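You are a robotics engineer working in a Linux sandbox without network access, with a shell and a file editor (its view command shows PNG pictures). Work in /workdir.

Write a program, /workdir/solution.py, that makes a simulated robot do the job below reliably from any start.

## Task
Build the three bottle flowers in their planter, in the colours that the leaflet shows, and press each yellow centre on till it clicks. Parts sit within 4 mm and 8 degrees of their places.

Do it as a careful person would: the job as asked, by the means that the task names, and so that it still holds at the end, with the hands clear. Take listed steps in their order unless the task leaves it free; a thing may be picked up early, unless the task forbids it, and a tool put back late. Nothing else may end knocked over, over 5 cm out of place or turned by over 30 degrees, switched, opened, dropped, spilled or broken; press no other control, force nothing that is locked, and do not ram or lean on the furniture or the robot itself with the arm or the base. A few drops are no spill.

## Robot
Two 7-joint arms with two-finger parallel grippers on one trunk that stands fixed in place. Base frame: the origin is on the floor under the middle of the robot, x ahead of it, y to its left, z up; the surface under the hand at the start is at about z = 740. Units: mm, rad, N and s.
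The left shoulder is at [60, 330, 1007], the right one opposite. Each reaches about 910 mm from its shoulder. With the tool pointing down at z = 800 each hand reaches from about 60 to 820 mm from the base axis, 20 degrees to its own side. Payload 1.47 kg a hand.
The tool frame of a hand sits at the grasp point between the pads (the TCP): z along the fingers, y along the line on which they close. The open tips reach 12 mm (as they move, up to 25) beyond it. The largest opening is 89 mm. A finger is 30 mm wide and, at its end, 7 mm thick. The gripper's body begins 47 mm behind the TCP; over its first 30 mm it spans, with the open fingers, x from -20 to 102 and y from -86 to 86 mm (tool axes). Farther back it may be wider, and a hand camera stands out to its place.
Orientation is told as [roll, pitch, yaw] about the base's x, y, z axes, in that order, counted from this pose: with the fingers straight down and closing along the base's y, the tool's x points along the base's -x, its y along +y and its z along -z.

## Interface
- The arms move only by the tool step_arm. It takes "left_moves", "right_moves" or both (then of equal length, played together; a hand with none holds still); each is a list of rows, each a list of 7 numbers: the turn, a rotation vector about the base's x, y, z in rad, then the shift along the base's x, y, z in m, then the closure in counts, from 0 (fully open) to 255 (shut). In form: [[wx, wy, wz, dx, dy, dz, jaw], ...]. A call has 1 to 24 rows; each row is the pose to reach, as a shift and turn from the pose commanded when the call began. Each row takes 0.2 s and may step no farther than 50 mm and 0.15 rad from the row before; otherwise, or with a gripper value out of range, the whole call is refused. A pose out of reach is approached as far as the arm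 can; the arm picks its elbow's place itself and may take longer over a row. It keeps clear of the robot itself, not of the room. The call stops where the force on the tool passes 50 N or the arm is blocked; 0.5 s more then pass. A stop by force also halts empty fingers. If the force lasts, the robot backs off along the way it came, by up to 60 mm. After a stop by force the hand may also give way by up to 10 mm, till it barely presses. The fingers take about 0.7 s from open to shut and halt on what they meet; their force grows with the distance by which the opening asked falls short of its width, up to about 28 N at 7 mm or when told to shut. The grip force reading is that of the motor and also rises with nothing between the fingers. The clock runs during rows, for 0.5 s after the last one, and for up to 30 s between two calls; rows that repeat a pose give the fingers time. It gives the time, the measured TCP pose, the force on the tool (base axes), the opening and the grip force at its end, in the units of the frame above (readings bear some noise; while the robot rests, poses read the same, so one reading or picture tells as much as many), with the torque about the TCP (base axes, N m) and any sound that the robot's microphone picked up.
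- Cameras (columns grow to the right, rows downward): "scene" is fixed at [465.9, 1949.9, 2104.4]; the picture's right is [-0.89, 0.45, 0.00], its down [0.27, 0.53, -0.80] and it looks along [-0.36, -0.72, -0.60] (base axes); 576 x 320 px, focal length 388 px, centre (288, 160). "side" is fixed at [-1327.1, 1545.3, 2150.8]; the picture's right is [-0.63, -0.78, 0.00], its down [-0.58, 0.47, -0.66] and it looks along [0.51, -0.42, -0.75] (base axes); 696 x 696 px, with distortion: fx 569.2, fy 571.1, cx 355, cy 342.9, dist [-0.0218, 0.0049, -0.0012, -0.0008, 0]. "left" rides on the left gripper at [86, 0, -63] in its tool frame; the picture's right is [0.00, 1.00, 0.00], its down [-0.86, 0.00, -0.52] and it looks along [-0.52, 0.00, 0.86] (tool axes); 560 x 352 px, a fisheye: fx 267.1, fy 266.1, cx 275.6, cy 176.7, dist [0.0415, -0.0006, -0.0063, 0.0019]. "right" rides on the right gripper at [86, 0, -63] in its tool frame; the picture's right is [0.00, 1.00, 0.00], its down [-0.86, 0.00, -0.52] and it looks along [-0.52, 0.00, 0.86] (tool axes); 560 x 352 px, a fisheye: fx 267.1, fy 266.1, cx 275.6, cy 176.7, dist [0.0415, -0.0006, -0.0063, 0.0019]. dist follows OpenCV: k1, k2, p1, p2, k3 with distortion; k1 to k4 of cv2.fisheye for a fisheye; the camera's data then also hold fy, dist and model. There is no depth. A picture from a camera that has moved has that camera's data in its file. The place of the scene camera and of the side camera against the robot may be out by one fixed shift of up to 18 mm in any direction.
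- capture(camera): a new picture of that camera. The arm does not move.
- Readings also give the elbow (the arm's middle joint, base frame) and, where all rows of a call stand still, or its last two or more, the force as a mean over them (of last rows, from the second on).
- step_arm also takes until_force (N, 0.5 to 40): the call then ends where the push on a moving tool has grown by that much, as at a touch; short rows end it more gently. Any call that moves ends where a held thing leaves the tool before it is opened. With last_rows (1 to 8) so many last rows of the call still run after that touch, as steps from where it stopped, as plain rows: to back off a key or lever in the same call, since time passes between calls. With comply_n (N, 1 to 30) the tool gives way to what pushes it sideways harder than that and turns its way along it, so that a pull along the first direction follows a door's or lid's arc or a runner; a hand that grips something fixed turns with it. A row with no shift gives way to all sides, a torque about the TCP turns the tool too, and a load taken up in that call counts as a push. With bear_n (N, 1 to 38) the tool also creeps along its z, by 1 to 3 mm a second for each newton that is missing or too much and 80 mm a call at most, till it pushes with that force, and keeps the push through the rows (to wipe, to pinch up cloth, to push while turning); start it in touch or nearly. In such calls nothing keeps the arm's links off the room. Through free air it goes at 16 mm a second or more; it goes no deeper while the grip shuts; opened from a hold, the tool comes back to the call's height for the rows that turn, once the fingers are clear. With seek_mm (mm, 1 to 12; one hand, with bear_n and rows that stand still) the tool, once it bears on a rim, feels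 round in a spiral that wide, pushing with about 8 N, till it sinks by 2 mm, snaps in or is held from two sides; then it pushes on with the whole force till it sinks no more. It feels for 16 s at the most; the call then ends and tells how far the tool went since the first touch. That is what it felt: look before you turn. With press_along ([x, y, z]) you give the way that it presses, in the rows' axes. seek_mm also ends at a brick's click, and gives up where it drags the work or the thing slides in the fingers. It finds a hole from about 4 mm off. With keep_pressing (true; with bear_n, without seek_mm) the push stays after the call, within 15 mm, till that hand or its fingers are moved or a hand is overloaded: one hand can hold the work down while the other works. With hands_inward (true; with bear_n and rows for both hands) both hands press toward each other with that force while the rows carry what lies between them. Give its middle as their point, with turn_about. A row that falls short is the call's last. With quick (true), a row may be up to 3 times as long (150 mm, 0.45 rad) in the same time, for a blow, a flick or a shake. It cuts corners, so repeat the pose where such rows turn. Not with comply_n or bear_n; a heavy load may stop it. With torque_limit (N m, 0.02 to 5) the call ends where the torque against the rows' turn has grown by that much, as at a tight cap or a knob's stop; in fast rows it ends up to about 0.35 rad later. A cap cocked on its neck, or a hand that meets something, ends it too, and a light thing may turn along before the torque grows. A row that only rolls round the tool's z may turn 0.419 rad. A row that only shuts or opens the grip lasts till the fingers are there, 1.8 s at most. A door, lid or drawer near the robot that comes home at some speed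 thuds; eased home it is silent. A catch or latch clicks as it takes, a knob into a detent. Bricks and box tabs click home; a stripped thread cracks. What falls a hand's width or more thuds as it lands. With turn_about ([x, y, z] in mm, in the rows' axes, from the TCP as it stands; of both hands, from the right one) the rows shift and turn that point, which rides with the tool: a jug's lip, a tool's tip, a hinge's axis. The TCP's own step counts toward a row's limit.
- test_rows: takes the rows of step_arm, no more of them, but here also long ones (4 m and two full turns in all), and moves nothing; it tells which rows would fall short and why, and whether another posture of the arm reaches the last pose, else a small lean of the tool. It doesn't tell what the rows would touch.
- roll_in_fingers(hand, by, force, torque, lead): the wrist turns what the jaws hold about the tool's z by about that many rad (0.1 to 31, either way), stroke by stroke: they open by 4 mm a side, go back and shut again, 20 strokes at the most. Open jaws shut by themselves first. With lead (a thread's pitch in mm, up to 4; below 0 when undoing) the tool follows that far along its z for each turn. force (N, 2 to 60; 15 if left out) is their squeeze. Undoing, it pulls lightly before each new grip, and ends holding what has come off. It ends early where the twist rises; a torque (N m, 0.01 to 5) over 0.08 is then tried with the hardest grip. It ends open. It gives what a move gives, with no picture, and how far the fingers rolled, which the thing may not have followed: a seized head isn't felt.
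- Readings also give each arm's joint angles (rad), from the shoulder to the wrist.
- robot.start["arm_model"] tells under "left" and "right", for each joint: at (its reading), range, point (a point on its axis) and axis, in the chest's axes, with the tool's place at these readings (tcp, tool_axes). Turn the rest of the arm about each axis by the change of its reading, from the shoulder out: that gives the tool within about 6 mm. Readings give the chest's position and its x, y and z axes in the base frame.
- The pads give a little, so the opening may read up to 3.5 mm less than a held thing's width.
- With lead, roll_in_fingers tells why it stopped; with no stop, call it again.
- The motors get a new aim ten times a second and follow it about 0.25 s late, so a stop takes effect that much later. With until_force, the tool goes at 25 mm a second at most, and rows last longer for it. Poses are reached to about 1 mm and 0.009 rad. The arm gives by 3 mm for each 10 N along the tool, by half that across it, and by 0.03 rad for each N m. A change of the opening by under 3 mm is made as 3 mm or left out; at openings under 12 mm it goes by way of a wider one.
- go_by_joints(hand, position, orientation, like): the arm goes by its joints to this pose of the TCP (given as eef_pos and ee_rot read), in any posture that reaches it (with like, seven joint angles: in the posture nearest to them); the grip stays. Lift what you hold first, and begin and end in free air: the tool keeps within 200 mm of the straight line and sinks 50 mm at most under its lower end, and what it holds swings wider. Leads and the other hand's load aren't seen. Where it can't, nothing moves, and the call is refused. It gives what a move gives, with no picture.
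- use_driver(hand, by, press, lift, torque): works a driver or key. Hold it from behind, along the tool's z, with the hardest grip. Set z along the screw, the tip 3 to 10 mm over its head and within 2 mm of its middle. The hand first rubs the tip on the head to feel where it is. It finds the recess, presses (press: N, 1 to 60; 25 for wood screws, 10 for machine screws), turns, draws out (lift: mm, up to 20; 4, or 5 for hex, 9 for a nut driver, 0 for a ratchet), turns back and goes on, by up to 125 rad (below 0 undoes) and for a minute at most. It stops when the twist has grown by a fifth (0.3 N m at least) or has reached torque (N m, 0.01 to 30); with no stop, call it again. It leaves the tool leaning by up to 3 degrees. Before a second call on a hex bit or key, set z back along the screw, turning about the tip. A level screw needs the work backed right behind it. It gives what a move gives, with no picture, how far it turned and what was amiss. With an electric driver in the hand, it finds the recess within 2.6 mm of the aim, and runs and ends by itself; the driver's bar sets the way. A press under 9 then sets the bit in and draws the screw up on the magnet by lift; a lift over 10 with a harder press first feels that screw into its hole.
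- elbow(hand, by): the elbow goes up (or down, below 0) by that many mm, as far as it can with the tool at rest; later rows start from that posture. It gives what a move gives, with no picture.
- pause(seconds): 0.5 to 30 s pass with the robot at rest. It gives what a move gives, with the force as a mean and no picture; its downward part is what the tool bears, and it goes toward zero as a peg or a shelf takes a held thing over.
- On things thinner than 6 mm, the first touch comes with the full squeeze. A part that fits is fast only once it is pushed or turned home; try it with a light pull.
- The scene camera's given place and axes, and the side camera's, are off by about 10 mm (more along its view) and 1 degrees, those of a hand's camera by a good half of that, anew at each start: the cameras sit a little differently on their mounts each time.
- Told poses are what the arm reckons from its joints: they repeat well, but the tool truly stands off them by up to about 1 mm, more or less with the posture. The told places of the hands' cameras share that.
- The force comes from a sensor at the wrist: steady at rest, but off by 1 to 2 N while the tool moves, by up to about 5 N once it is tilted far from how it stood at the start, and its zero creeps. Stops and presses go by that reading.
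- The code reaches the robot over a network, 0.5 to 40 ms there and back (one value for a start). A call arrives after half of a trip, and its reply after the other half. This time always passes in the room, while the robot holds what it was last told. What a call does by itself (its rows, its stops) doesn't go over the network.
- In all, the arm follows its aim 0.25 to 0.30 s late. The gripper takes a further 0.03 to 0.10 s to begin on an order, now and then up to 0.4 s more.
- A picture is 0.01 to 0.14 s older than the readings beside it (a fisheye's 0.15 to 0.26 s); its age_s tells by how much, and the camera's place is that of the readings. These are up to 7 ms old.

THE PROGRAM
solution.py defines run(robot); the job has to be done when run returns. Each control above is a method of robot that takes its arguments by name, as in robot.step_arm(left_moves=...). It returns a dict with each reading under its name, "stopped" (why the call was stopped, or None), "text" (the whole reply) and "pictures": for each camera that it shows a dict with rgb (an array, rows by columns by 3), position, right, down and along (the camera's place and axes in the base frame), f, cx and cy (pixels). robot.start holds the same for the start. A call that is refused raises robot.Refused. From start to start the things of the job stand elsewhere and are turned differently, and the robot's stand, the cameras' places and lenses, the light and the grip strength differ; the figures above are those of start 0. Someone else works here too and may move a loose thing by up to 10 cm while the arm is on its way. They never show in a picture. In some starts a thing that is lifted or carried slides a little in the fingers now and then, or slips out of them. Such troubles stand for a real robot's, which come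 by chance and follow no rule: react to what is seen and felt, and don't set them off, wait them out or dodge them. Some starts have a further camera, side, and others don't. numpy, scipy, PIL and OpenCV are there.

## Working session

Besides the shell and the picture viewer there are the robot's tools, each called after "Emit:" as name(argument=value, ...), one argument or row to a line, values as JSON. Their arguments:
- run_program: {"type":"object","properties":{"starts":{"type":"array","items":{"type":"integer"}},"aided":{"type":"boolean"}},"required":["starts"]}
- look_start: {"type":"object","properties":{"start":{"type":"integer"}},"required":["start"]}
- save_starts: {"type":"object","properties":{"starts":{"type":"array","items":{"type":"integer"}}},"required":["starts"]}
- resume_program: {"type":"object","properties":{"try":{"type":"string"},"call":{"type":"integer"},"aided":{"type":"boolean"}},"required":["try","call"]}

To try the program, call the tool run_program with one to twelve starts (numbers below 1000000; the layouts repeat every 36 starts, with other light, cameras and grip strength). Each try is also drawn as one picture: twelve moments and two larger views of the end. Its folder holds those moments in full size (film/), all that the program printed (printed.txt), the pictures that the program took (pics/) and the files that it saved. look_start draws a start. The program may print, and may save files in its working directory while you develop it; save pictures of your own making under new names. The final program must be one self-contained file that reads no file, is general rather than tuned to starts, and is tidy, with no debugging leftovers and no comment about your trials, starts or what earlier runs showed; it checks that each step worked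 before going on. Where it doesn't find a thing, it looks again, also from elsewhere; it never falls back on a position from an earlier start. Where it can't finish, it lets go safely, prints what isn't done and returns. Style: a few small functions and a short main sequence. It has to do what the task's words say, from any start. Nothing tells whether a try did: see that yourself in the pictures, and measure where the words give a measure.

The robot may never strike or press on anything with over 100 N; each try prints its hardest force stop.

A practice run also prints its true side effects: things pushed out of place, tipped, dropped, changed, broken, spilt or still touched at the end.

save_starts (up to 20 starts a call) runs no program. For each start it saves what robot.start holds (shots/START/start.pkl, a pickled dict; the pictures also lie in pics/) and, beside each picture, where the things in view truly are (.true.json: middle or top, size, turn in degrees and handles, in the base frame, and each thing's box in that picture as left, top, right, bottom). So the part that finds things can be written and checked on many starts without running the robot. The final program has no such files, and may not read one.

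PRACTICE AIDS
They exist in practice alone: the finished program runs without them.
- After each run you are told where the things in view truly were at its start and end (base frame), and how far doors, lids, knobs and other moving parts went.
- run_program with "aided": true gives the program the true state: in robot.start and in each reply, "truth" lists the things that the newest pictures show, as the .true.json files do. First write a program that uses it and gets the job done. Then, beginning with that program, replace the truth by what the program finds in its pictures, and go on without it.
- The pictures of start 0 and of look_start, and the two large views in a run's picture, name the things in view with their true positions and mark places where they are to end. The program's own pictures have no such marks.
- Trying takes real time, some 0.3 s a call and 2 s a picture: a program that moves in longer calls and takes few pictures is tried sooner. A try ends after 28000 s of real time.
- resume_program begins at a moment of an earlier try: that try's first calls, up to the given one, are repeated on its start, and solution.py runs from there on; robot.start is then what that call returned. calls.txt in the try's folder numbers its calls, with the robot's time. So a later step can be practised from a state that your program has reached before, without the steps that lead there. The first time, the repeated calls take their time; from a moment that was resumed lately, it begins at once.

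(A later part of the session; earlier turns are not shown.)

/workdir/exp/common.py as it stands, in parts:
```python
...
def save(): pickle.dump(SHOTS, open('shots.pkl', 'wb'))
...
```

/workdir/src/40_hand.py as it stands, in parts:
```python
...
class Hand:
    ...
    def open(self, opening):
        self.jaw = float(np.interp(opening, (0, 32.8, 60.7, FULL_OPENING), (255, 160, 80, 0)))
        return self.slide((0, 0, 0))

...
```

View /workdir/runs/033_start142/film.png

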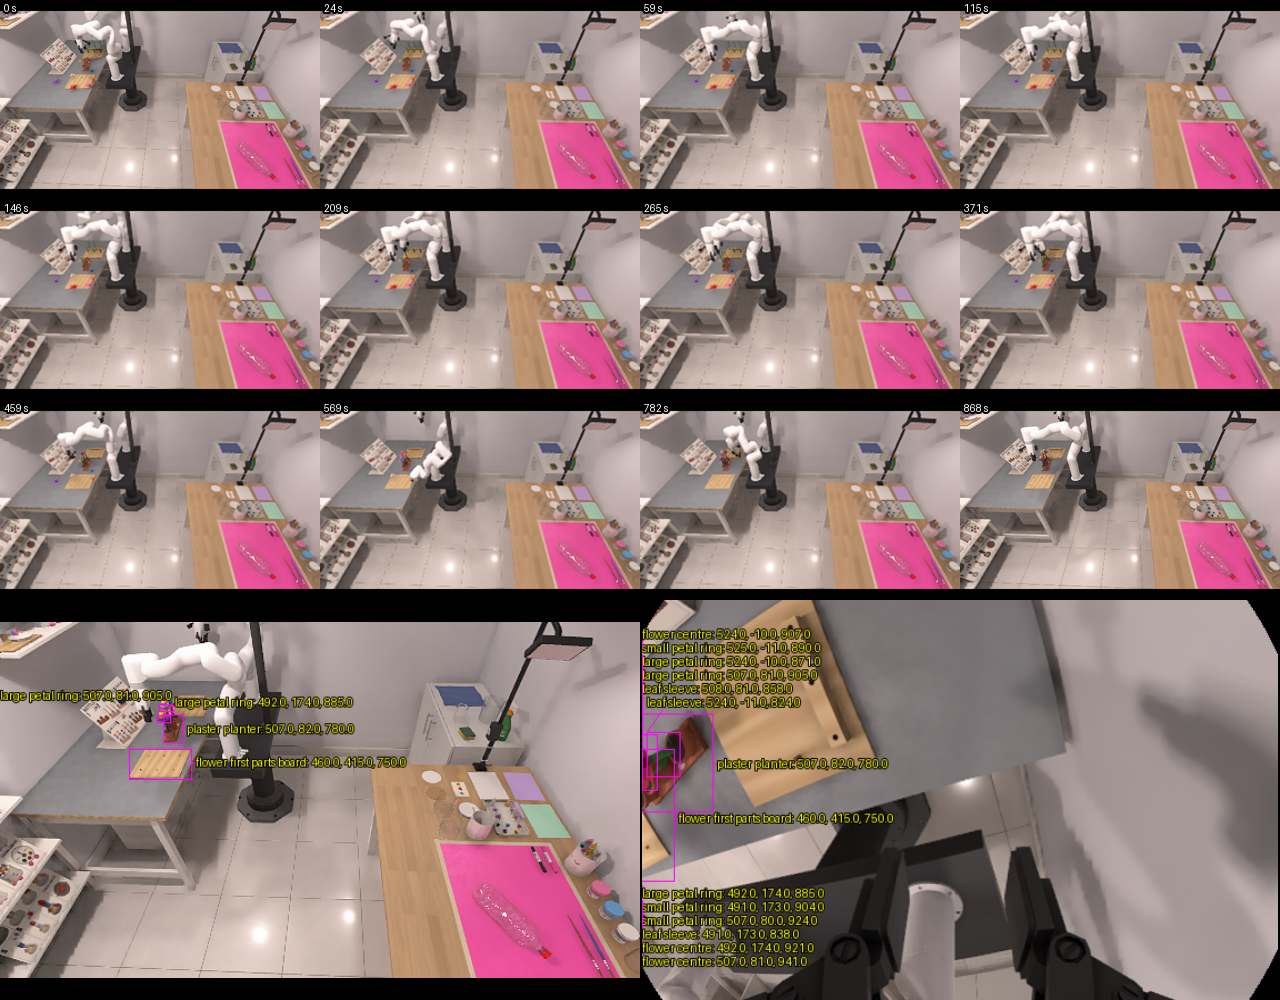

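```bash
cd /workdir; ls runs/033_start142 runs/033_start142/film; grep -c NOROUTE runs/033_*/log.txt; grep -n "TOUCH" runs/033_start142/log.txt | head -40; cat lg.sh
```

```text
runs/033_start142:
calls.txt
film
film.png
log.txt
pics
printed.txt
shots.pkl
solution.py

runs/033_start142/film:
00_0s.png
01_24s.png
02_59s.png
03_115s.png
04_146s.png
05_209s.png
06_265s.png
07_371s.png
08_459s.png
09_569s.png
10_782s.png
11_868s.png
runs/033_start140/log.txt:0
runs/033_start141/log.txt:0
runs/033_start142/log.txt:0
runs/033_start143/log.txt:0
runs/033_start144/log.txt:0
runs/033_start145/log.txt:0
runs/033_start146/log.txt:0
runs/033_start147/log.txt:0
121:  134 . . . r [490.9 174.8 903.3] h-2 l17 F [0.1 0.3 0.9] w 8.0 elb62 j6 1.1 j3 0.6 TOUCH
171:  179 . . . r [523.  -12.1 890.2] h-21 l17 F [-0.3  0.2  0.8] w 8.0 elb43 j6 0.8 j3 0.6 TOUCH
274:  274 . . . r [494.7 175.9 883. ] h12 l14 F [0.3 0.  0.4] w 12.5 elb77 j6 1.0 j3 0.7 TOUCH
326:  324 . . . r [522.8 -10.1 874.5] h102 l17 F [0.4 0.2 0. ] w 12.9 elb26 j6 0.8 j3 0.3 TOUCH
377:  371 . . . r [506.   84.1 906.6] h102 l15 F [0.6 0.3 0.1] w 12.5 elb34 j6 0.9 j3 0.3 TOUCH
434:  429 . . . l [507.2  83.6 932.1] h-86 l26 F [-0.1  0.6  0.5] w 17.5 elb5 j6 0.8 j3 0.3 TOUCH
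488:  481 . . . l [523.9 -11.1 897.9] h-92 l18 F [0.1 0.5 0.7] w 17.9 elb28 j6 0.8 j3 0.3 TOUCH
539:  525 . . . l [493.9 171.2 910.6] h-57 l15 F [-0.2  0.5  0.2] w 16.7 elb6 j6 0.7 j3 0.3 TOUCH
612:  603 . . . l [490.7 182.4 933.6] h-70 l43 F [-0.1  0.9  0.1] w 17.9 elb3 j6 0.8 j3 0.1 TOUCH
665:  650 . . . l [521.9 -11.8 918.5] h27 l26 F [0.  0.6 0.6] w 17.5 elb54 j6 0.8 j3 2.5 TOUCH
719:  699 . . . l [507.3  81.9 952.4] h-10 l17 F [0.4 0.4 0.5] w 16.7 elb6 j6 0.7 j3 0.7 TOUCH
#!/bin/bash
# lg.sh run from_time to_time
awk -v a=${2:-0} -v b=${3:-99999} '$1>=a && $1<=b' runs/$1/log.txt | sed -E 's/stopped in row ([0-9]+) \((left|right) hand\): the force on the tool changed.*as.*heard/TOUCH\1 heard/; s/stopped in row ([0-9]+) \((left|right) hand\): the force on the tool changed.*/TOUCH\1/; s/ elb[0-9]+ j6 [0-9.-]+//; s/(\. )+//; s/ +/ /g; s/\[ /[/g; s/ \]/]/g' | cut -c1-140
```

```bash
cd /workdir && python3 - <<'P'
from PIL import Image
import glob
fs=sorted(glob.glob('runs/033_start142/film/*.png'))
ims=[Image.open(f) for f in fs]
print(ims[0].size)
W,H=ims[0].size
s=W/640
box=(int(90*s),int(90*s),int(230*s),int(180*s))
out=Image.new('RGB',(4*420,3*270))
for i,im in enumerate(ims):
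    out.paste(im.crop(box).resize((420,270),Image.LANCZOS),((i%4)*420,(i//4)*270))
out.save('v/a.png')
P
grep -n -E "fetch|settle|grip " runs/033_start142/log.txt | cut -c1-170 | sed -n 18,70p; awk '{ if (match($0,/F \[[^]]*\]/)) { s=substr($0,RSTART+3,RLENGTH-4); n=split(s,a," "); m=sqrt(a[1]^2+a[2]^2+a[3]^2); if (m>3.5 && $1<720) print } }' runs/033_start142/log.txt | cut -c1-150
```

```text
(640, 400)
79:   93 . fetch green stem 2
87:  101 . . . settle ['green', 'yellow'] [ 419.8 -314.2  748.9] ax[-0.1  0. ] yaw -3 d [-1.4  0.   0.3] share 0.68
89:  101 . . grip green stem
96:  113 . . settle ['green', 'yellow'] [-40.3  -0.  128.1] ax[ 0.3  0.  -1. ] yaw -138 d [-0.2 -0.   0.2] share 0.81
104:  119 . . . settle ['green', 'yellow'] [-40.9  -0.1 128.1] ax[ 0.3  0.  -1. ] yaw -138 d [-0.8 -0.1  0.3] share 0.72
108:  121 . . . settle ['green', 'yellow'] [-40.9  -0.2 128. ] ax[ 0.3  0.  -0.9] yaw -138 d [-0.7 -0.2  0.2] share 0.65
115:  123 . . . settle ['green', 'yellow'] [-40.4  -0.7 127.7] ax[ 0.3  0.  -0.9] yaw -136 d [-0.2 -0.7 -0.1] share 0.79
128:  138 . . . . settle ['green', 'yellow'] [489.7 175.  770.5] ax[ 0.  -0.1] yaw 41 d [ 0.3  0.6 -0.5] share 0.68
130:  138 . fetch green stem 0
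138:  148 . . . settle ['green', 'yellow'] [ 590.  -308.4  748.4] ax[-0.1  0. ] yaw 6 d [-0.1  0.2 -0.5] share 0.71
140:  148 . . grip green stem
147:  160 . . settle ['green', 'yellow'] [-40.4   0.1 127.7] ax[ 0.3 -0.  -0.9] yaw -140 d [-0.4 -0.  -0.1] share 0.81
154:  163 . . . settle ['green', 'yellow'] [-40.6   0.1 128. ] ax[ 0.3 -0.  -0.9] yaw -140 d [-0.6 -0.   0.1] share 0.81
158:  165 . . . settle ['green', 'yellow'] [-40.6   0.1 128. ] ax[ 0.3 -0.  -0.9] yaw -140 d [-0.6  0.   0.1] share 0.81
165:  168 . . . settle ['green', 'yellow'] [-41.1   0.2 127.9] ax[ 0.3 -0.  -0.9] yaw -140 d [-1.1  0.1  0. ] share 0.64
178:  182 . . . . settle ['green', 'yellow'] [521.8 -10.9 755.9] ax[0.2 0.2] yaw 22 d [-0.5 -0.3 -1. ] share 0.66
180:  182 . fetch green stem 1
188:  190 . . . settle ['green', 'yellow'] [ 504.9 -311.3  747.9] ax[-0.1  0.1] yaw 3 d [-0.5  0.3 -0.9] share 0.67
190:  190 . . grip green stem
197:  202 . . settle ['green', 'yellow'] [-40.6  -0.1 127.2] ax[ 0.3  0.  -0.9] yaw -131 d [-0.1 -0.   0.1] share 0.81
205:  207 . . . settle ['green', 'yellow'] [-41.2   0.1 127.1] ax[ 0.3 -0.  -0.9] yaw -132 d [-0.7  0.2  0. ] share 0.79
209:  209 . . . settle ['green', 'yellow'] [-41.2  -0.  127.1] ax[ 0.3  0.  -0.9] yaw -132 d [-0.7  0.1 -0. ] share 0.80
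216:  212 . . . settle ['green', 'yellow'] [-40.9  -0.8 126.9] ax[ 0.3  0.  -0.9] yaw -130 d [-0.4 -0.7 -0.2] share 0.76
229:  226 . . . . settle ['green', 'yellow'] [505.6  82.3 790.4] ax[ 0.  -0.1] yaw 34 d [-0.3  0.3 -0.2] share 0.69
231:  226 . fetch green sleeve 2
239:  238 . . . settle ['green'] [ 594.5 -225.7  750.3] ax[-0.3  0.3] yaw -88 d [ 0.2 -0.1  1.5] share 0.85
241:  238 . . grip green sleeve
248:  247 . . settle ['green'] [-26.3  -0.8  83.3] ax[ 0.3  0.  -0.9] yaw 118 d [-0.  -0.1  0. ] share 0.84
256:  253 . . . settle ['green'] [-25.5  -0.4  79.4] ax[ 0.2  0.  -1. ] yaw 116 d [ 0.7  0.3 -3.8] share 0.72
260:  255 . . . settle ['green'] [-24.4  -0.4  78. ] ax[ 0.2  0.  -1. ] yaw 116 d [ 1.2  0.  -1.4] share 0.76
267:  258 . . . settle ['green'] [-25.5  -0.5  79.1] ax[ 0.3  0.  -1. ] yaw 118 d [-0.  -0.  -0.4] share 0.70
281:  278 . . . . settle ['green'] [490.6 174.4 802.3] ax[-0.2 -0. ] yaw -55 d [ 1.  -0.   1.3] share 0.76
283:  278 . fetch green sleeve 0
292:  290 . . . settle ['green'] [ 410.3 -231.7  750. ] ax[-0.1 -0.1] yaw -88 d [-2.7 -1.3 -3.7] share 0.86
294:  290 . . grip green sleeve
301:  299 . . settle ['green'] [-26.5  -1.   83.8] ax[ 0.3  0.  -1. ] yaw 27 d [-0.  -0.1  0.2] share 0.80
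308:  303 . . . settle ['green'] [-26.5  -0.5  84.2] ax[ 0.3  0.  -1. ] yaw 25 d [0.  0.5 0.5] share 0.79
312:  306 . . . settle ['green'] [-26.4  -0.6  83.7] ax[ 0.3  0.  -1. ] yaw 25 d [0.1 0.4 0.1] share 0.80
319:  308 . . . settle ['green'] [-25.8  -0.7  84. ] ax[ 0.3  0.  -1. ] yaw 27 d [0.7 0.2 0.3] share 0.72
333:  328 . . . . settle ['green'] [522.9 -10.4 788.1] ax[-0.2 -0.1] yaw -54 d [0.6 0.7 1.5] share 0.78
335:  328 . fetch green sleeve 1
343:  336 . . . settle ['green'] [ 502.3 -228.7  750.1] ax[0.  0.1] yaw -88 d [ 0.3 -0.1  2.5] share 0.88
345:  336 . . grip green sleeve
352:  345 . . settle ['green'] [-26.4  -1.   83.6] ax[ 0.3  0.  -0.9] yaw 27 d [ 0.  -0.2  0.2] share 0.81
359:  350 . . . settle ['green'] [-24.9   0.2  82.8] ax[ 0.3 -0.  -1. ] yaw 21 d [ 1.5  1.  -0.7] share 0.83
363:  352 . . . settle ['green'] [-24.1  -0.3  82.2] ax[ 0.3  0.  -1. ] yaw 25 d [ 0.9 -0.5 -0.6] share 0.73
370:  355 . . . settle ['green'] [-25.4   0.4  82.1] ax[ 0.3 -0.  -1. ] yaw 21 d [-0.4  0.2 -0.7] share 0.82
384:  375 . . . . settle ['green'] [506.4  81.7 822. ] ax[-0.2 -0.1] yaw -55 d [ 0.3 -0.   1.5] share 0.76
390:  385 . fetch pink large ring 1
400:  396 . . . settle ['pink'] [328.6 487.1 749. ] ax[-0.5  0.7] yaw 22 d [-0.6 -0.6  0.7] share 0.94
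402:  396 . . grip pink large ring
409:  405 . . settle ['pink'] [-13.6  -0.1  33.5] ax[ 0.4 -0.  -0.9] yaw -116 d [ 0.1  0.  -0.1] share 0.89
418:  413 . . . settle ['pink'] [-13.7  -0.1  33.6] ax[ 0.5  0.  -0.9] yaw -114 d [-0.1 -0.   0.1] share 0.92
```

View /workdir/v/a.png

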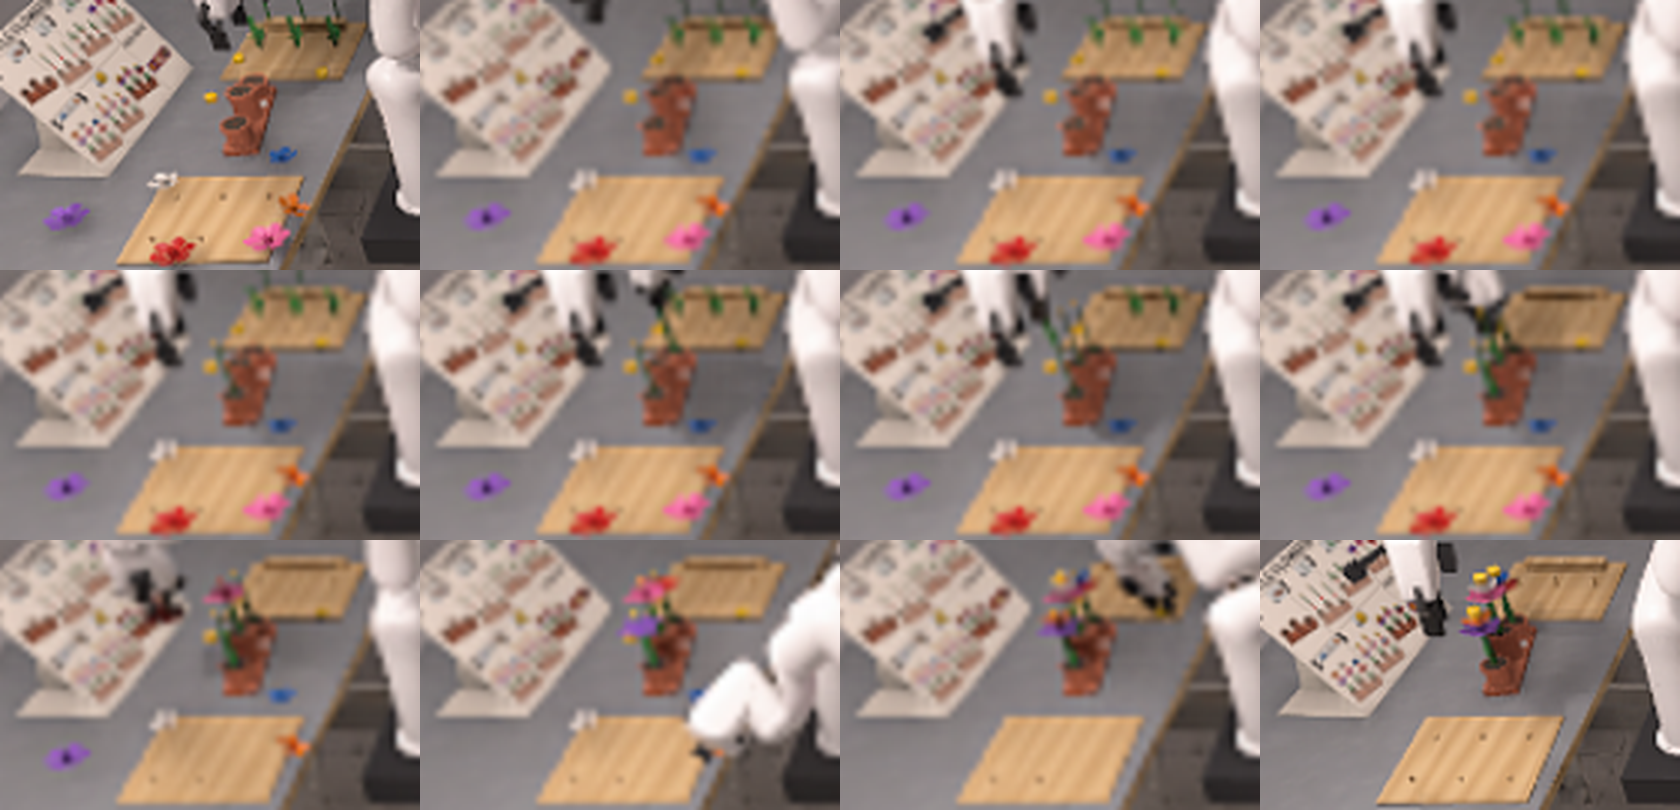

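```bash
cd /workdir && cat src/40_hand.py src/50_find.py
```

```text
# ---------------------------------------------------------------- a hand with its camera

CAMERA = frame((86, 0, -63), turn([0, -0.5438, 0]) @ turn(UP * np.pi / 2))


def tool_pose(position, heading=0.0, lean=0.6):
    """The fingers lean from straight down toward the heading, with the camera on that side."""
    return frame(position, turn(UP * heading) @ turn([0, -lean, 0]) @ turn(UP * np.pi) @ TOOL_DOWN)


def heading_of(pose):
    return yaw_of(pose[:3, :3] @ tool_pose((0, 0, 0), 0, 0)[:3, :3].T)


def finger_advance(opening):
    """How much farther the tips reach than when they are fully open."""
    return np.interp(opening, (0, 15, 33, 60, 75, FULL_OPENING), (13, 13, 12, 8, 4.5, 0))


def finger_pieces(opening):
    """A generous cover of both fingers and their links, in the tool's frame."""
    y, z = opening / 2, finger_advance(opening)
    return [piece * (1, side, 1) for side in (-1, 1) for piece in (
        box((-15.5, 15.5), (y - 0.3, y + 7.8), (z - 30, z + 12.5)),
        box((-12, 12), (y, y + 14), (z - 32, z - 1)),
        np.vstack([box((-18, 18), (y, y + 17), (z - 25, z - 45)), box((-12, 12), (y + 50,), (z - 55,))]))]


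class Hand:
    def __init__(self, robot, side):
        self.robot, self.side = robot, side
        self.sign = 1 if side == "left" else -1
        self.shoulder = np.array([60.0, 330.0 * self.sign, 1007.0])
        self.camera, self.balance, self.bias, self.jaw = CAMERA, np.ones(3), np.zeros(3), 0
        self.failures = []  # poses that it did not reach, or in which it gripped nothing
        self.bumped = False  # whether its last move through free air met something
        self.read(robot.start)

    def read(self, reply):
        self.reply = reply
        self.pose = frame(reply[self.side + "_eef_pos"] + self.bias,
                          Rotation.from_euler("xyz", reply[self.side + "_ee_rot"]).as_matrix() @ TOOL_DOWN)
        self.opening = reply[self.side + "_width"]
        self.force = np.array(reply[self.side + "_contact_force"], float)
        return reply

    def rows(self, poses, origin):
        return [[*turn_vector(pose[:3, :3] @ origin[:3, :3].T), *(pose - origin)[:3, 3] / 1000, self.jaw]
                for pose in poses]

    def play(self, rows, **options):
        return self.read(self.robot.step_arm(**{self.side + "_moves": np.array(rows, float).tolist()}, **options))

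    def bearing(self, pose):
        return np.arctan2(*(pose[:3, 3] - self.shoulder)[1::-1])

    def path(self, start, goal, pace):
        """Poses along a straight line that starts and ends gently and never winds the wrist round its back."""
        first, last = (self.bearing(pose) + wrap(heading_of(pose) - self.bearing(pose)) for pose in (start, goal))
        lean = turn(-UP * first) @ start[:3, :3]
        bend = turn_vector(turn(-UP * last) @ goal[:3, :3] @ lean.T)
        shift = (goal - start)[:3, 3]
        steps = max(np.linalg.norm(shift) / pace, np.hypot(last - first + bend[2], np.hypot(*bend[:2])) / 0.13)
        speeds = np.ones(int(steps) + 2)
        speeds[[0, -1]] = 0.5
        return [frame(start[:3, 3] + t * shift, turn(UP * (first + t * (last - first))) @ turn(t * bend) @ lean)
                for t in np.cumsum(speeds) / speeds.sum()]

    def go(self, *goals, pace=40.0):
        """Moves through free air by way of the goals. Tells whether the last one was reached."""
        origin, poses = self.pose, []
        for start, goal in zip((self.pose, *goals), goals):
            poses += self.path(start, goal, pace) if abs(goal - start).max() > 1e-3 else []
        far = len(poses) > 3
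        while poses:
            count = self.safe_rows()
            batch, poses = poses[:count] + [goals[-1]] * 2 * (len(poses) <= count), poses[count:]
            stopped = self.play(self.rows(batch, origin))["stopped"] or ""
            self.bumped = "force" in stopped or np.linalg.norm(self.force) > 15
            if stopped or not self.near(batch[-1], 6):
                self.rest()
                return False
            origin = self.pose if far and self.raise_elbow() else batch[-1]
        return True

    def safe_rows(self):
        """How many rows may be played at once: the elbow strays by up to 30 mm in each, and must not get far out."""
        return int(np.clip((560 - self.sign * self.reply[self.side + "_elbow"][1]) / 30, 2, 7))

    def swing(self, pose):
        """Goes by the joints to a pose high above the work, which also puts the elbow up and unwinds the wrist."""
        angles, joints = Rotation.from_matrix(pose[:3, :3] @ TOOL_DOWN).as_euler("xyz"), posture(self.shoulder, pose)[0]
        try:
            self.read(self.robot.go_by_joints(hand=self.side, position=(pose[:3, 3] - self.bias).tolist(),
                                              orientation=angles.tolist(), like=joints.tolist()))
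        except self.robot.Refused:
            return False
        return True

    def raise_elbow(self):
        """Brings the elbow back up if it has swung aside, and tells whether it had."""
        sag = posture(self.shoulder, self.pose)[2] - self.reply[self.side + "_elbow"]
        if np.linalg.norm(sag) < 80:
            return False
        with suppress(self.robot.Refused):
            self.read(self.robot.elbow(hand=self.side, by=float(sag[2] + 70)))
        return True

    def wound(self):
        """Whether the upper arm has rolled far from its usual posture."""
        return abs(self.reply[self.side + "_joint angles"][2]) > 0.7

    def near(self, pose, distance):
        return np.linalg.norm((pose - self.pose)[:3, 3]) < distance \
            and np.linalg.norm(turn_vector(pose[:3, :3] @ self.pose[:3, :3].T)) < distance / 100

    def slide(self, shift, step=6.0, **options):
        """A straight move from the pose last commanded, as is needed in touch with something."""
        count = int(np.clip(np.ceil(np.linalg.norm(shift) / step), 1, 22))
        rows = [[0, 0, 0, *np.multiply(shift, k / count / 1000), self.jaw] for k in range(1, count + 1)]
        return self.play(rows + rows[-1:] * 2, **options)

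    def feel(self, shift, force, step=5.0):
        """A straight move that ends at a touch. Tells whether it went all the way."""
        return not self.slide(shift, step, until_force=force)["stopped"]

    def rest(self):
        return self.read(self.robot.pause(seconds=0.5))

    def open(self, opening):
        self.jaw = float(np.interp(opening, (0, 32.8, 60.7, FULL_OPENING), (255, 160, 80, 0)))
        return self.slide((0, 0, 0))

    def view(self, picture, opening):
        view = View(picture, self.camera)
        hidden = cv2.dilate(silhouette(view, finger_pieces(opening)), np.ones((3, 3), np.uint8)) > 0
        return View(picture, told_tool(picture) @ self.camera, self.balance, hidden)

    def capture(self):
        """A picture; its pose is steadier than the tool's reading, which is brought in line with it."""
        picture = self.robot.capture(camera=self.side)["pictures"][self.side]
        self.pose = told_tool(picture)
        self.bias = self.pose[:3, 3] - self.reply[self.side + "_eef_pos"]
        return picture

    def look(self):
        return self.view(self.capture(), self.opening)

    def calibrate(self, place):
        """Finds how the camera sits on its mount, and its colour cast, by turning it on the spot."""
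        pictures = []
        for heading, lean in ((0, 0.5), (0.7, 0.5), (0, 0.1), (-0.7, 0.5)):
            pose = tool_pose((0, 0, 0), heading, lean)
            self.go(moved(pose, place - apply(pose, self.camera[:3, 3])))
            pictures.append(self.capture())
            if len(pictures) == 1:
                self.camera = seat_by_fingers(pictures[0], self.camera)
        self.camera = self.camera @ frame(rotation=turn(turn_by_features(pictures, self.camera)))
        still = np.median([picture["rgb"] for picture in pictures], axis=0)
        self.camera = seat_by_fingers(dict(pictures[0], rgb=still), self.camera)
        self.balance = table_balance([self.view(picture, self.opening) for picture in pictures])
        return pictures


def told_tool(picture):
    axes = np.array([picture["right"], picture["down"], picture["along"]]).T
    return frame(picture["position"], turn(turn_vector(axes))) @ inverse(CAMERA)


def seat_by_fingers(picture, camera):
    """Shifts the camera so that the open fingers lie where its picture shows them."""
    view = View(picture, camera)
    starts = [frame(camera[:3, 2] * depth) for depth in (0, -8, 8, -16, 16)]
    fits = [fit([view], OPEN_FINGERS, start, (10, 10, 10, 0, 0, 0), (14, 8, 4, 2, 2)) for start in starts]
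    return inverse(max(fits, key=lambda result: result[1])[0]) @ camera


def turn_by_features(pictures, camera):
    """The small turn of the camera with which pictures from one spot agree on where their features lie."""
    sift, spots, pairs = cv2.SIFT_create(contrastThreshold=0.015, enable_precise_upscale=True), [], []
    for picture in pictures:
        view = View(picture, camera)
        clear = 1 - cv2.dilate(silhouette(view, finger_pieces(FULL_OPENING)), np.ones((15, 15), np.uint8))
        points, marks = sift.detectAndCompute(cv2.cvtColor(picture["rgb"], cv2.COLOR_RGB2GRAY), clear)
        if len(points) > 10:
            rays = View(picture, np.eye(4)).rays([point.pt for point in points])
            spots.append((told_tool(picture) @ camera, rays, marks))
    for index, (pose, rays, marks) in enumerate(spots):
        for other, other_rays, other_marks in spots[:index]:
            good = [a for a, b in cv2.BFMatcher().knnMatch(marks, other_marks, k=2) if a.distance < 0.75 * b.distance]
            pairs.append((pose, rays[[m.queryIdx for m in good]], other, other_rays[[m.trainIdx for m in good]]))

    def misses(spin):
        gaps = [spin * 0.1]
        for pose, rays, other, other_rays in pairs:
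            rays = rays @ (pose[:3, :3] @ turn(spin)).T
            parallax = (pose - other)[:3, 3] * np.maximum(-rays[:, 2:], 0) / (pose[2, 3] - TABLE)
            gaps.append((unit(rays + parallax) - other_rays @ (other[:3, :3] @ turn(spin)).T).ravel())
        return np.concatenate(gaps)

    spin = np.zeros(3)
    for scale in (0.01, 0.003, 0.0015):
        spin = least_squares(misses, spin, loss="cauchy", f_scale=scale).x
    return spin


def table_balance(views):
    """Gains for red, green and blue that make the table top a middle grey."""
    pixels = np.mgrid[10:550:5, 10:340:5].reshape(2, -1).T
    colours = []
    for view in views:
        x, y, _ = view.at_height(pixels, TABLE).T
        near = view.sees(pixels) & (abs(x - view.pose[0, 3]) < 200) & (abs(y - view.pose[1, 3]) < 300)
        colours.append(view.picture["rgb"][pixels[near, 1], pixels[near, 0]] + 1.0)
    colours = np.concatenate(colours)
    tint = np.log(colours / colours.mean(1, keepdims=True))
    middle = np.array([0.0, 0.0, 0.04])
    for spread in (0.15, 0.08, 0.05, 0.04):
        chosen = np.linalg.norm(tint - middle, axis=1) < spread
        middle = np.median(tint[chosen], axis=0)
    return 125 / np.median(colours[chosen].mean(1)) / np.exp(middle)

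# ---------------------------------------------------------------- finding things

CELL = 2.5
GRID = np.stack(np.meshgrid(np.arange(150, 1050, CELL), np.arange(-760, 780, CELL), indexing="ij"), -1)


def plan_map(views, colour, height, doubt=0.3):
    """How far the views agree that each cell of the grid has this colour at this height."""
    total, count = np.zeros(GRID.shape[:2], np.float32), np.zeros(GRID.shape[:2], np.float32)
    for view in views:
        pixels = view.project(np.insert(GRID[::4, ::4], 2, height, axis=2))
        pixels = cv2.remap(np.float32(pixels), *np.float32(np.indices(total.shape)[::-1] / 4), cv2.INTER_LINEAR,
                           borderMode=cv2.BORDER_REPLICATE)
        seen = view.sees(pixels)
        total += sample(view.likeness(colour), pixels) * seen
        count += seen
    return total / (count + doubt)


def spots(score, radius, count):
    """The places of the best round patches in a map."""
    inner, outer = (cv2.GaussianBlur(score, (0, 0), radius * k / CELL) for k in (0.5, 1.2))
    score, size = inner - outer, 2 * int(radius / CELL) + 1
    rows, columns = np.nonzero((score == cv2.dilate(score, np.ones((size, size), np.uint8))) & (score > 0.04))
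    return GRID[rows, columns][np.argsort(-score[rows, columns])[:count]]


def oblong(score, depth, length, yaws, allowed=True):
    """The pose on the table of the best oblong patch in a map; it is `length` long along its own y."""
    along = np.linspace(-0.45, 0.45, 8)
    score, best = cv2.GaussianBlur(score, (0, 0), 1.5), (-np.inf, None)
    for yaw in yaws:
        kernel = np.zeros((2 * int(length / 2 / CELL) + 15,) * 2, np.float32)
        for side in (-1, 1):
            for gap, weight in ((-6, 1), (6, -1)):
                marks = np.vstack([box((side * (depth / 2 + gap),), along * length, (0,)),
                                   box(along * depth, (side * (length / 2 + gap),), (0,))]) @ turn(UP * yaw).T
                np.add.at(kernel, tuple(np.int32(np.round(marks[:, :2] / CELL)).T + len(kernel) // 2), weight)
        match = cv2.filter2D(score, -1, kernel) * allowed
        if match.max() > best[0]:
            best = match.max(), upright([*GRID[np.unravel_index(match.argmax(), match.shape)], TABLE], yaw)
    return best[1]


def best_views(views, point, count=4):
    seeing = [view for view in views if view.sees(view.project(point + box((-15, 15), (-15, 15), (0,)))).all()]
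    return sorted(seeing, key=lambda view: np.linalg.norm(view.local(point)))[:count]


def settle(views, shape, starts, freedom, enough=0.8, reaches=(10, 6, 4, 2.5, 2)):
    """The best of the fits from these starts, the likeliest of which come first."""
    best = starts[0], 0.0
    for start in starts:
        result = fit(views, shape, start, freedom, reaches)
        if result[1] > best[1] + 0.02:
            best = result
        if best[1] > enough:
            break
    return best


def find_planter(views):
    guess = oblong(plan_map(views, "clay", TABLE + 13), 70, 250, np.arange(0, np.pi, 0.1))
    starts = [guess @ upright((0, 0, 0), yaw) for yaw in (-np.pi / 2, np.pi / 2)]
    return settle(best_views(views, guess[:3, 3], 6), PLANTER, starts, (15, 15, 2, 0, 0, 0.1), 1)


def find_leaflet(views, planter):
    behind = (GRID[..., 0] > planter[0, 3]) & (abs(GRID[..., 1] - planter[1, 3]) < 300)
    guess = oblong(plan_map(views, "white", TABLE + 3), 20, 420, np.arange(-0.6, 0.6, 0.04), behind)
    return fit(views, LEAFLET, guess @ frame((-10, 0, 0)), (15, 15, 0, 0, 0, 0.05), (10, 6, 4, 2))


def read_leaflet(views, leaflet, kind):
    """The colours of a kind of ring, pot by pot, as they are printed."""
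    def chroma(rgb):
        return np.array([rgb[0] - (rgb[1] + rgb[2]) / 2, 0.866 * (rgb[1] - rgb[2])])

    def tint(view, spot):
        patch, around = (sample(view.rgb, view.project(apply(leaflet @ SHEET, box(
            (0,), spot[0] + np.linspace(-wide, wide, 15), spot[1] + np.linspace(-high, high, 15))))[None])[0]
            for wide, high in ((9, 4), (25, 40)))
        return chroma(patch.mean(0) / np.percentile(around, 85, axis=0))

    def kinship(colours):
        hues = [np.exp(1j * np.radians(HUES[colour][0])) if colour in HUES else 0j for colour in colours]
        return sum(t @ (hue.real, hue.imag) / (np.linalg.norm(t) + 0.05) for t, hue in zip(tints, hues))

    tints = [sum(tint(view, spot) for view in best_views(views, apply(leaflet @ SHEET, (0, *spot)), 3))
             for spot in PRINTED_RINGS[kind.name]]
    return max(permutations(kind.colours), key=kinship)


def rest_poses(part, place, fallen=False):
    """Ways in which a part may rest over this place, the likeliest first."""
    period = part.kind.period
    ways = [turn(UP * yaw) for yaw in (np.arange(0, period, 0.53 if part.tall else period / 2.9) if period else [0])]
    if not part.tall:
        tips = [turn(UP * way) @ turn([0.45, 0, 0]) @ turn(-UP * way) for way in np.arange(5) * np.pi / 2.5]
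        ways += [tip @ way for tip in tips for way in ways]
        ways += [way @ turn([np.pi, 0, 0]) for way in ways if fallen and period]
    if fallen:
        rolls = (0, np.pi) if part.tall else (0, period / 2) if period else (0,)
        ways += [turn(UP * way) @ turn([tilt, 0, 0]) @ turn(UP * roll) for tilt in (1.57, 1.05, 2.1)
                 for way in np.arange(12) * np.pi / 6 for roll in rolls]
    lows = [((part.corners - UP * part.height / 2) @ way.T)[:, 2].min() for way in ways]
    return [frame(place - UP * low, way) @ frame(-UP * part.height / 2) for way, low in zip(ways, lows)]


def find_parts(views, part, count):
    """Up to so many poses of standing parts like this one, the surest first."""
    heights = {STEM_KIND: (800, 840, 875), SLEEVE_KIND: (785, 815)}.get(part.kind, (753,))
    score, found = np.min([plan_map(views, part.colour, height) for height in heights], axis=0), []
    for place in spots(score, 8 if part.tall else part.radius, count + 4):
        starts = rest_poses(part, np.append(place, TABLE + (9 if part.tall else 5)))
        freedom = (8, 8, 5, 0.01, 0.01, 0.3) if part.tall else (8, 8, 5, 0.15, 0.15, 0.3)
        pose, share = settle(best_views(views, part.middle(starts[0]), 5), part.shape, starts, freedom)
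        if share > 0.35 and all(np.linalg.norm((pose - other)[:2, 3]) > 20 for _, other in found):
            found.append((share, pose))
        if sum(share > 0.6 for share, _ in found) >= count:
            break
    return [pose for _, pose in sorted(found, key=lambda result: -result[0])[:count]]


def poses_along(cloud, part):
    """Poses of a stem that lies along a cloud of points, either way round."""
    middle, line = cloud.mean(0), np.linalg.svd(cloud - cloud.mean(0), full_matrices=False)[2][0]
    ways = [turn(UP * np.arctan2(y, x)) @ turn([0, np.arccos(z), 0]) for x, y, z in (line, -line)]
    return [frame(middle, way) @ frame(-UP * (part.height / 2 + shift)) for shift in (-8, -28, 12) for way in ways]


def without_backdrop(view, part):
    """The same picture without those patches of a part's colour that reach its rim and are too large for the part."""
    mask = cv2.morphologyEx(np.uint8(view.likeness(part.colour) > 0.5), cv2.MORPH_OPEN, np.ones((5, 5), np.uint8))
    _, labels, stats, _ = cv2.connectedComponentsWithStats(mask)
    size = np.hypot(2 * part.radius, part.height) * view.focal[0] / (view.pose[2, 3] - TABLE)
    at_rim = np.isin(labels, [*labels[[0, -1]].flat, *labels[:, [0, -1]].flat])
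    return view.hiding(mask * at_rim * (stats[labels, cv2.CC_STAT_AREA] > 1.5 * size ** 2))


def stray_fit(views, part, starts):
    """The merit and pose of the best fit; it has no merit if little of its silhouettes shows the part's colour."""
    pose, share = settle(views, part.shape, starts, (8, 8, 6, 0.15, 0.15, 0.25), 1 if part.tall else 0.8)
    masks = [silhouette(view, pieces_of(part.shape, pose)) > 0 for view in views]
    shown = sum(view.likeness(part.colour)[mask & ~view.hidden].sum() for view, mask in zip(views, masks))
    return share * (shown > 0.3 * np.sum(masks)), pose


def find_stray(views, part):
    """The pose of a part that may lie anywhere and any way up, or None."""
    heights = np.arange(TABLE + 5, TABLE + 200, 7)
    views = [without_backdrop(view, part) for view in views]
    layers = np.stack([np.float32(plan_map(views, part.colour, height, 1) > 0.55) for height in heights], -1)
    where = np.argwhere(layers)
    cloud = np.column_stack([GRID[where[:, 0], where[:, 1]], heights[where[:, 2]]])
    inner, outer = (gaussian_filter(layers, (part.radius * k / CELL,) * 2 + (1,))[tuple(where.T)] for k in (0.5, 1.2))
    density, found = inner - outer, []
    while len(cloud) >= 20 and len(found) < 4 and all(share < 0.55 for share, _ in found):
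        peak = cloud[density.argmax()]
        near = np.linalg.norm(cloud - peak, axis=1) < max(part.height, 2 * part.radius)
        if part.kind is STEM_KIND:
            starts = poses_along(cloud[near], part)
        else:
            starts = rest_poses(part, np.append(cloud[near, :2].mean(0), TABLE + 5), True)
            starts += [moved(start, UP * (peak[2] - part.middle(start)[2])) for start in starts if peak[2] > TABLE + 35]
        found.append(stray_fit(views, part, starts))
        cloud, density = cloud[~near], density[~near]
    if part.pose is not None:
        found.append(stray_fit(views, part, [part.pose]))
    return max([(0.35, None), *found], key=lambda result: result[0])[1]


def hole_side(views, part):
    """The pose of a centre, turned over if the views show the hole in its foot at the other end."""
    votes = 0
    for view in views:
        facing = unit(view.pose[:3, 3] - part.middle()) @ part.pose[:3, 2]
        circles = [view.project(apply(part.pose, disc(radius, part.height * (facing > 0)))) for radius in (2, 9)]
        inner, outer = sample(view.hsv[..., 2], circles)
        votes += facing * (ramp(inner.min() / np.median(outer), 0.7, 0.9) - 0.5)
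    return part.pose if votes >= 0 else part.pose @ frame(UP * part.height, turn([np.pi, 0, 0]))


def tip_side(views, part):
    """The pose of a stem, turned end for end if the views show its yellow tip at the other end."""
    def yellow(pose):
        tip = apply(pose, box((-1, 1), (-1, 1), STEM_BODY + np.array([4, 8, 12])))
        return sum(sample(view.likeness("yellow"), view.project(tip)[None]).sum() for view in views)

    return max(part.pose, part.pose @ frame(UP * STEM_BODY, turn([np.pi, 0, 0])), key=yellow)


def find_kit(views):
    """All the parts; those that the views don't show have no pose."""
    parts = []
    for kind in KINDS:
        for colour in dict.fromkeys(kind.colours):
            alike = [Part(kind, colour) for _ in range(kind.colours.count(colour))]
            for part, pose in zip(alike, find_parts(views, alike[0], len(alike))):
                part.pose = pose
            parts += alike
    return parts
```

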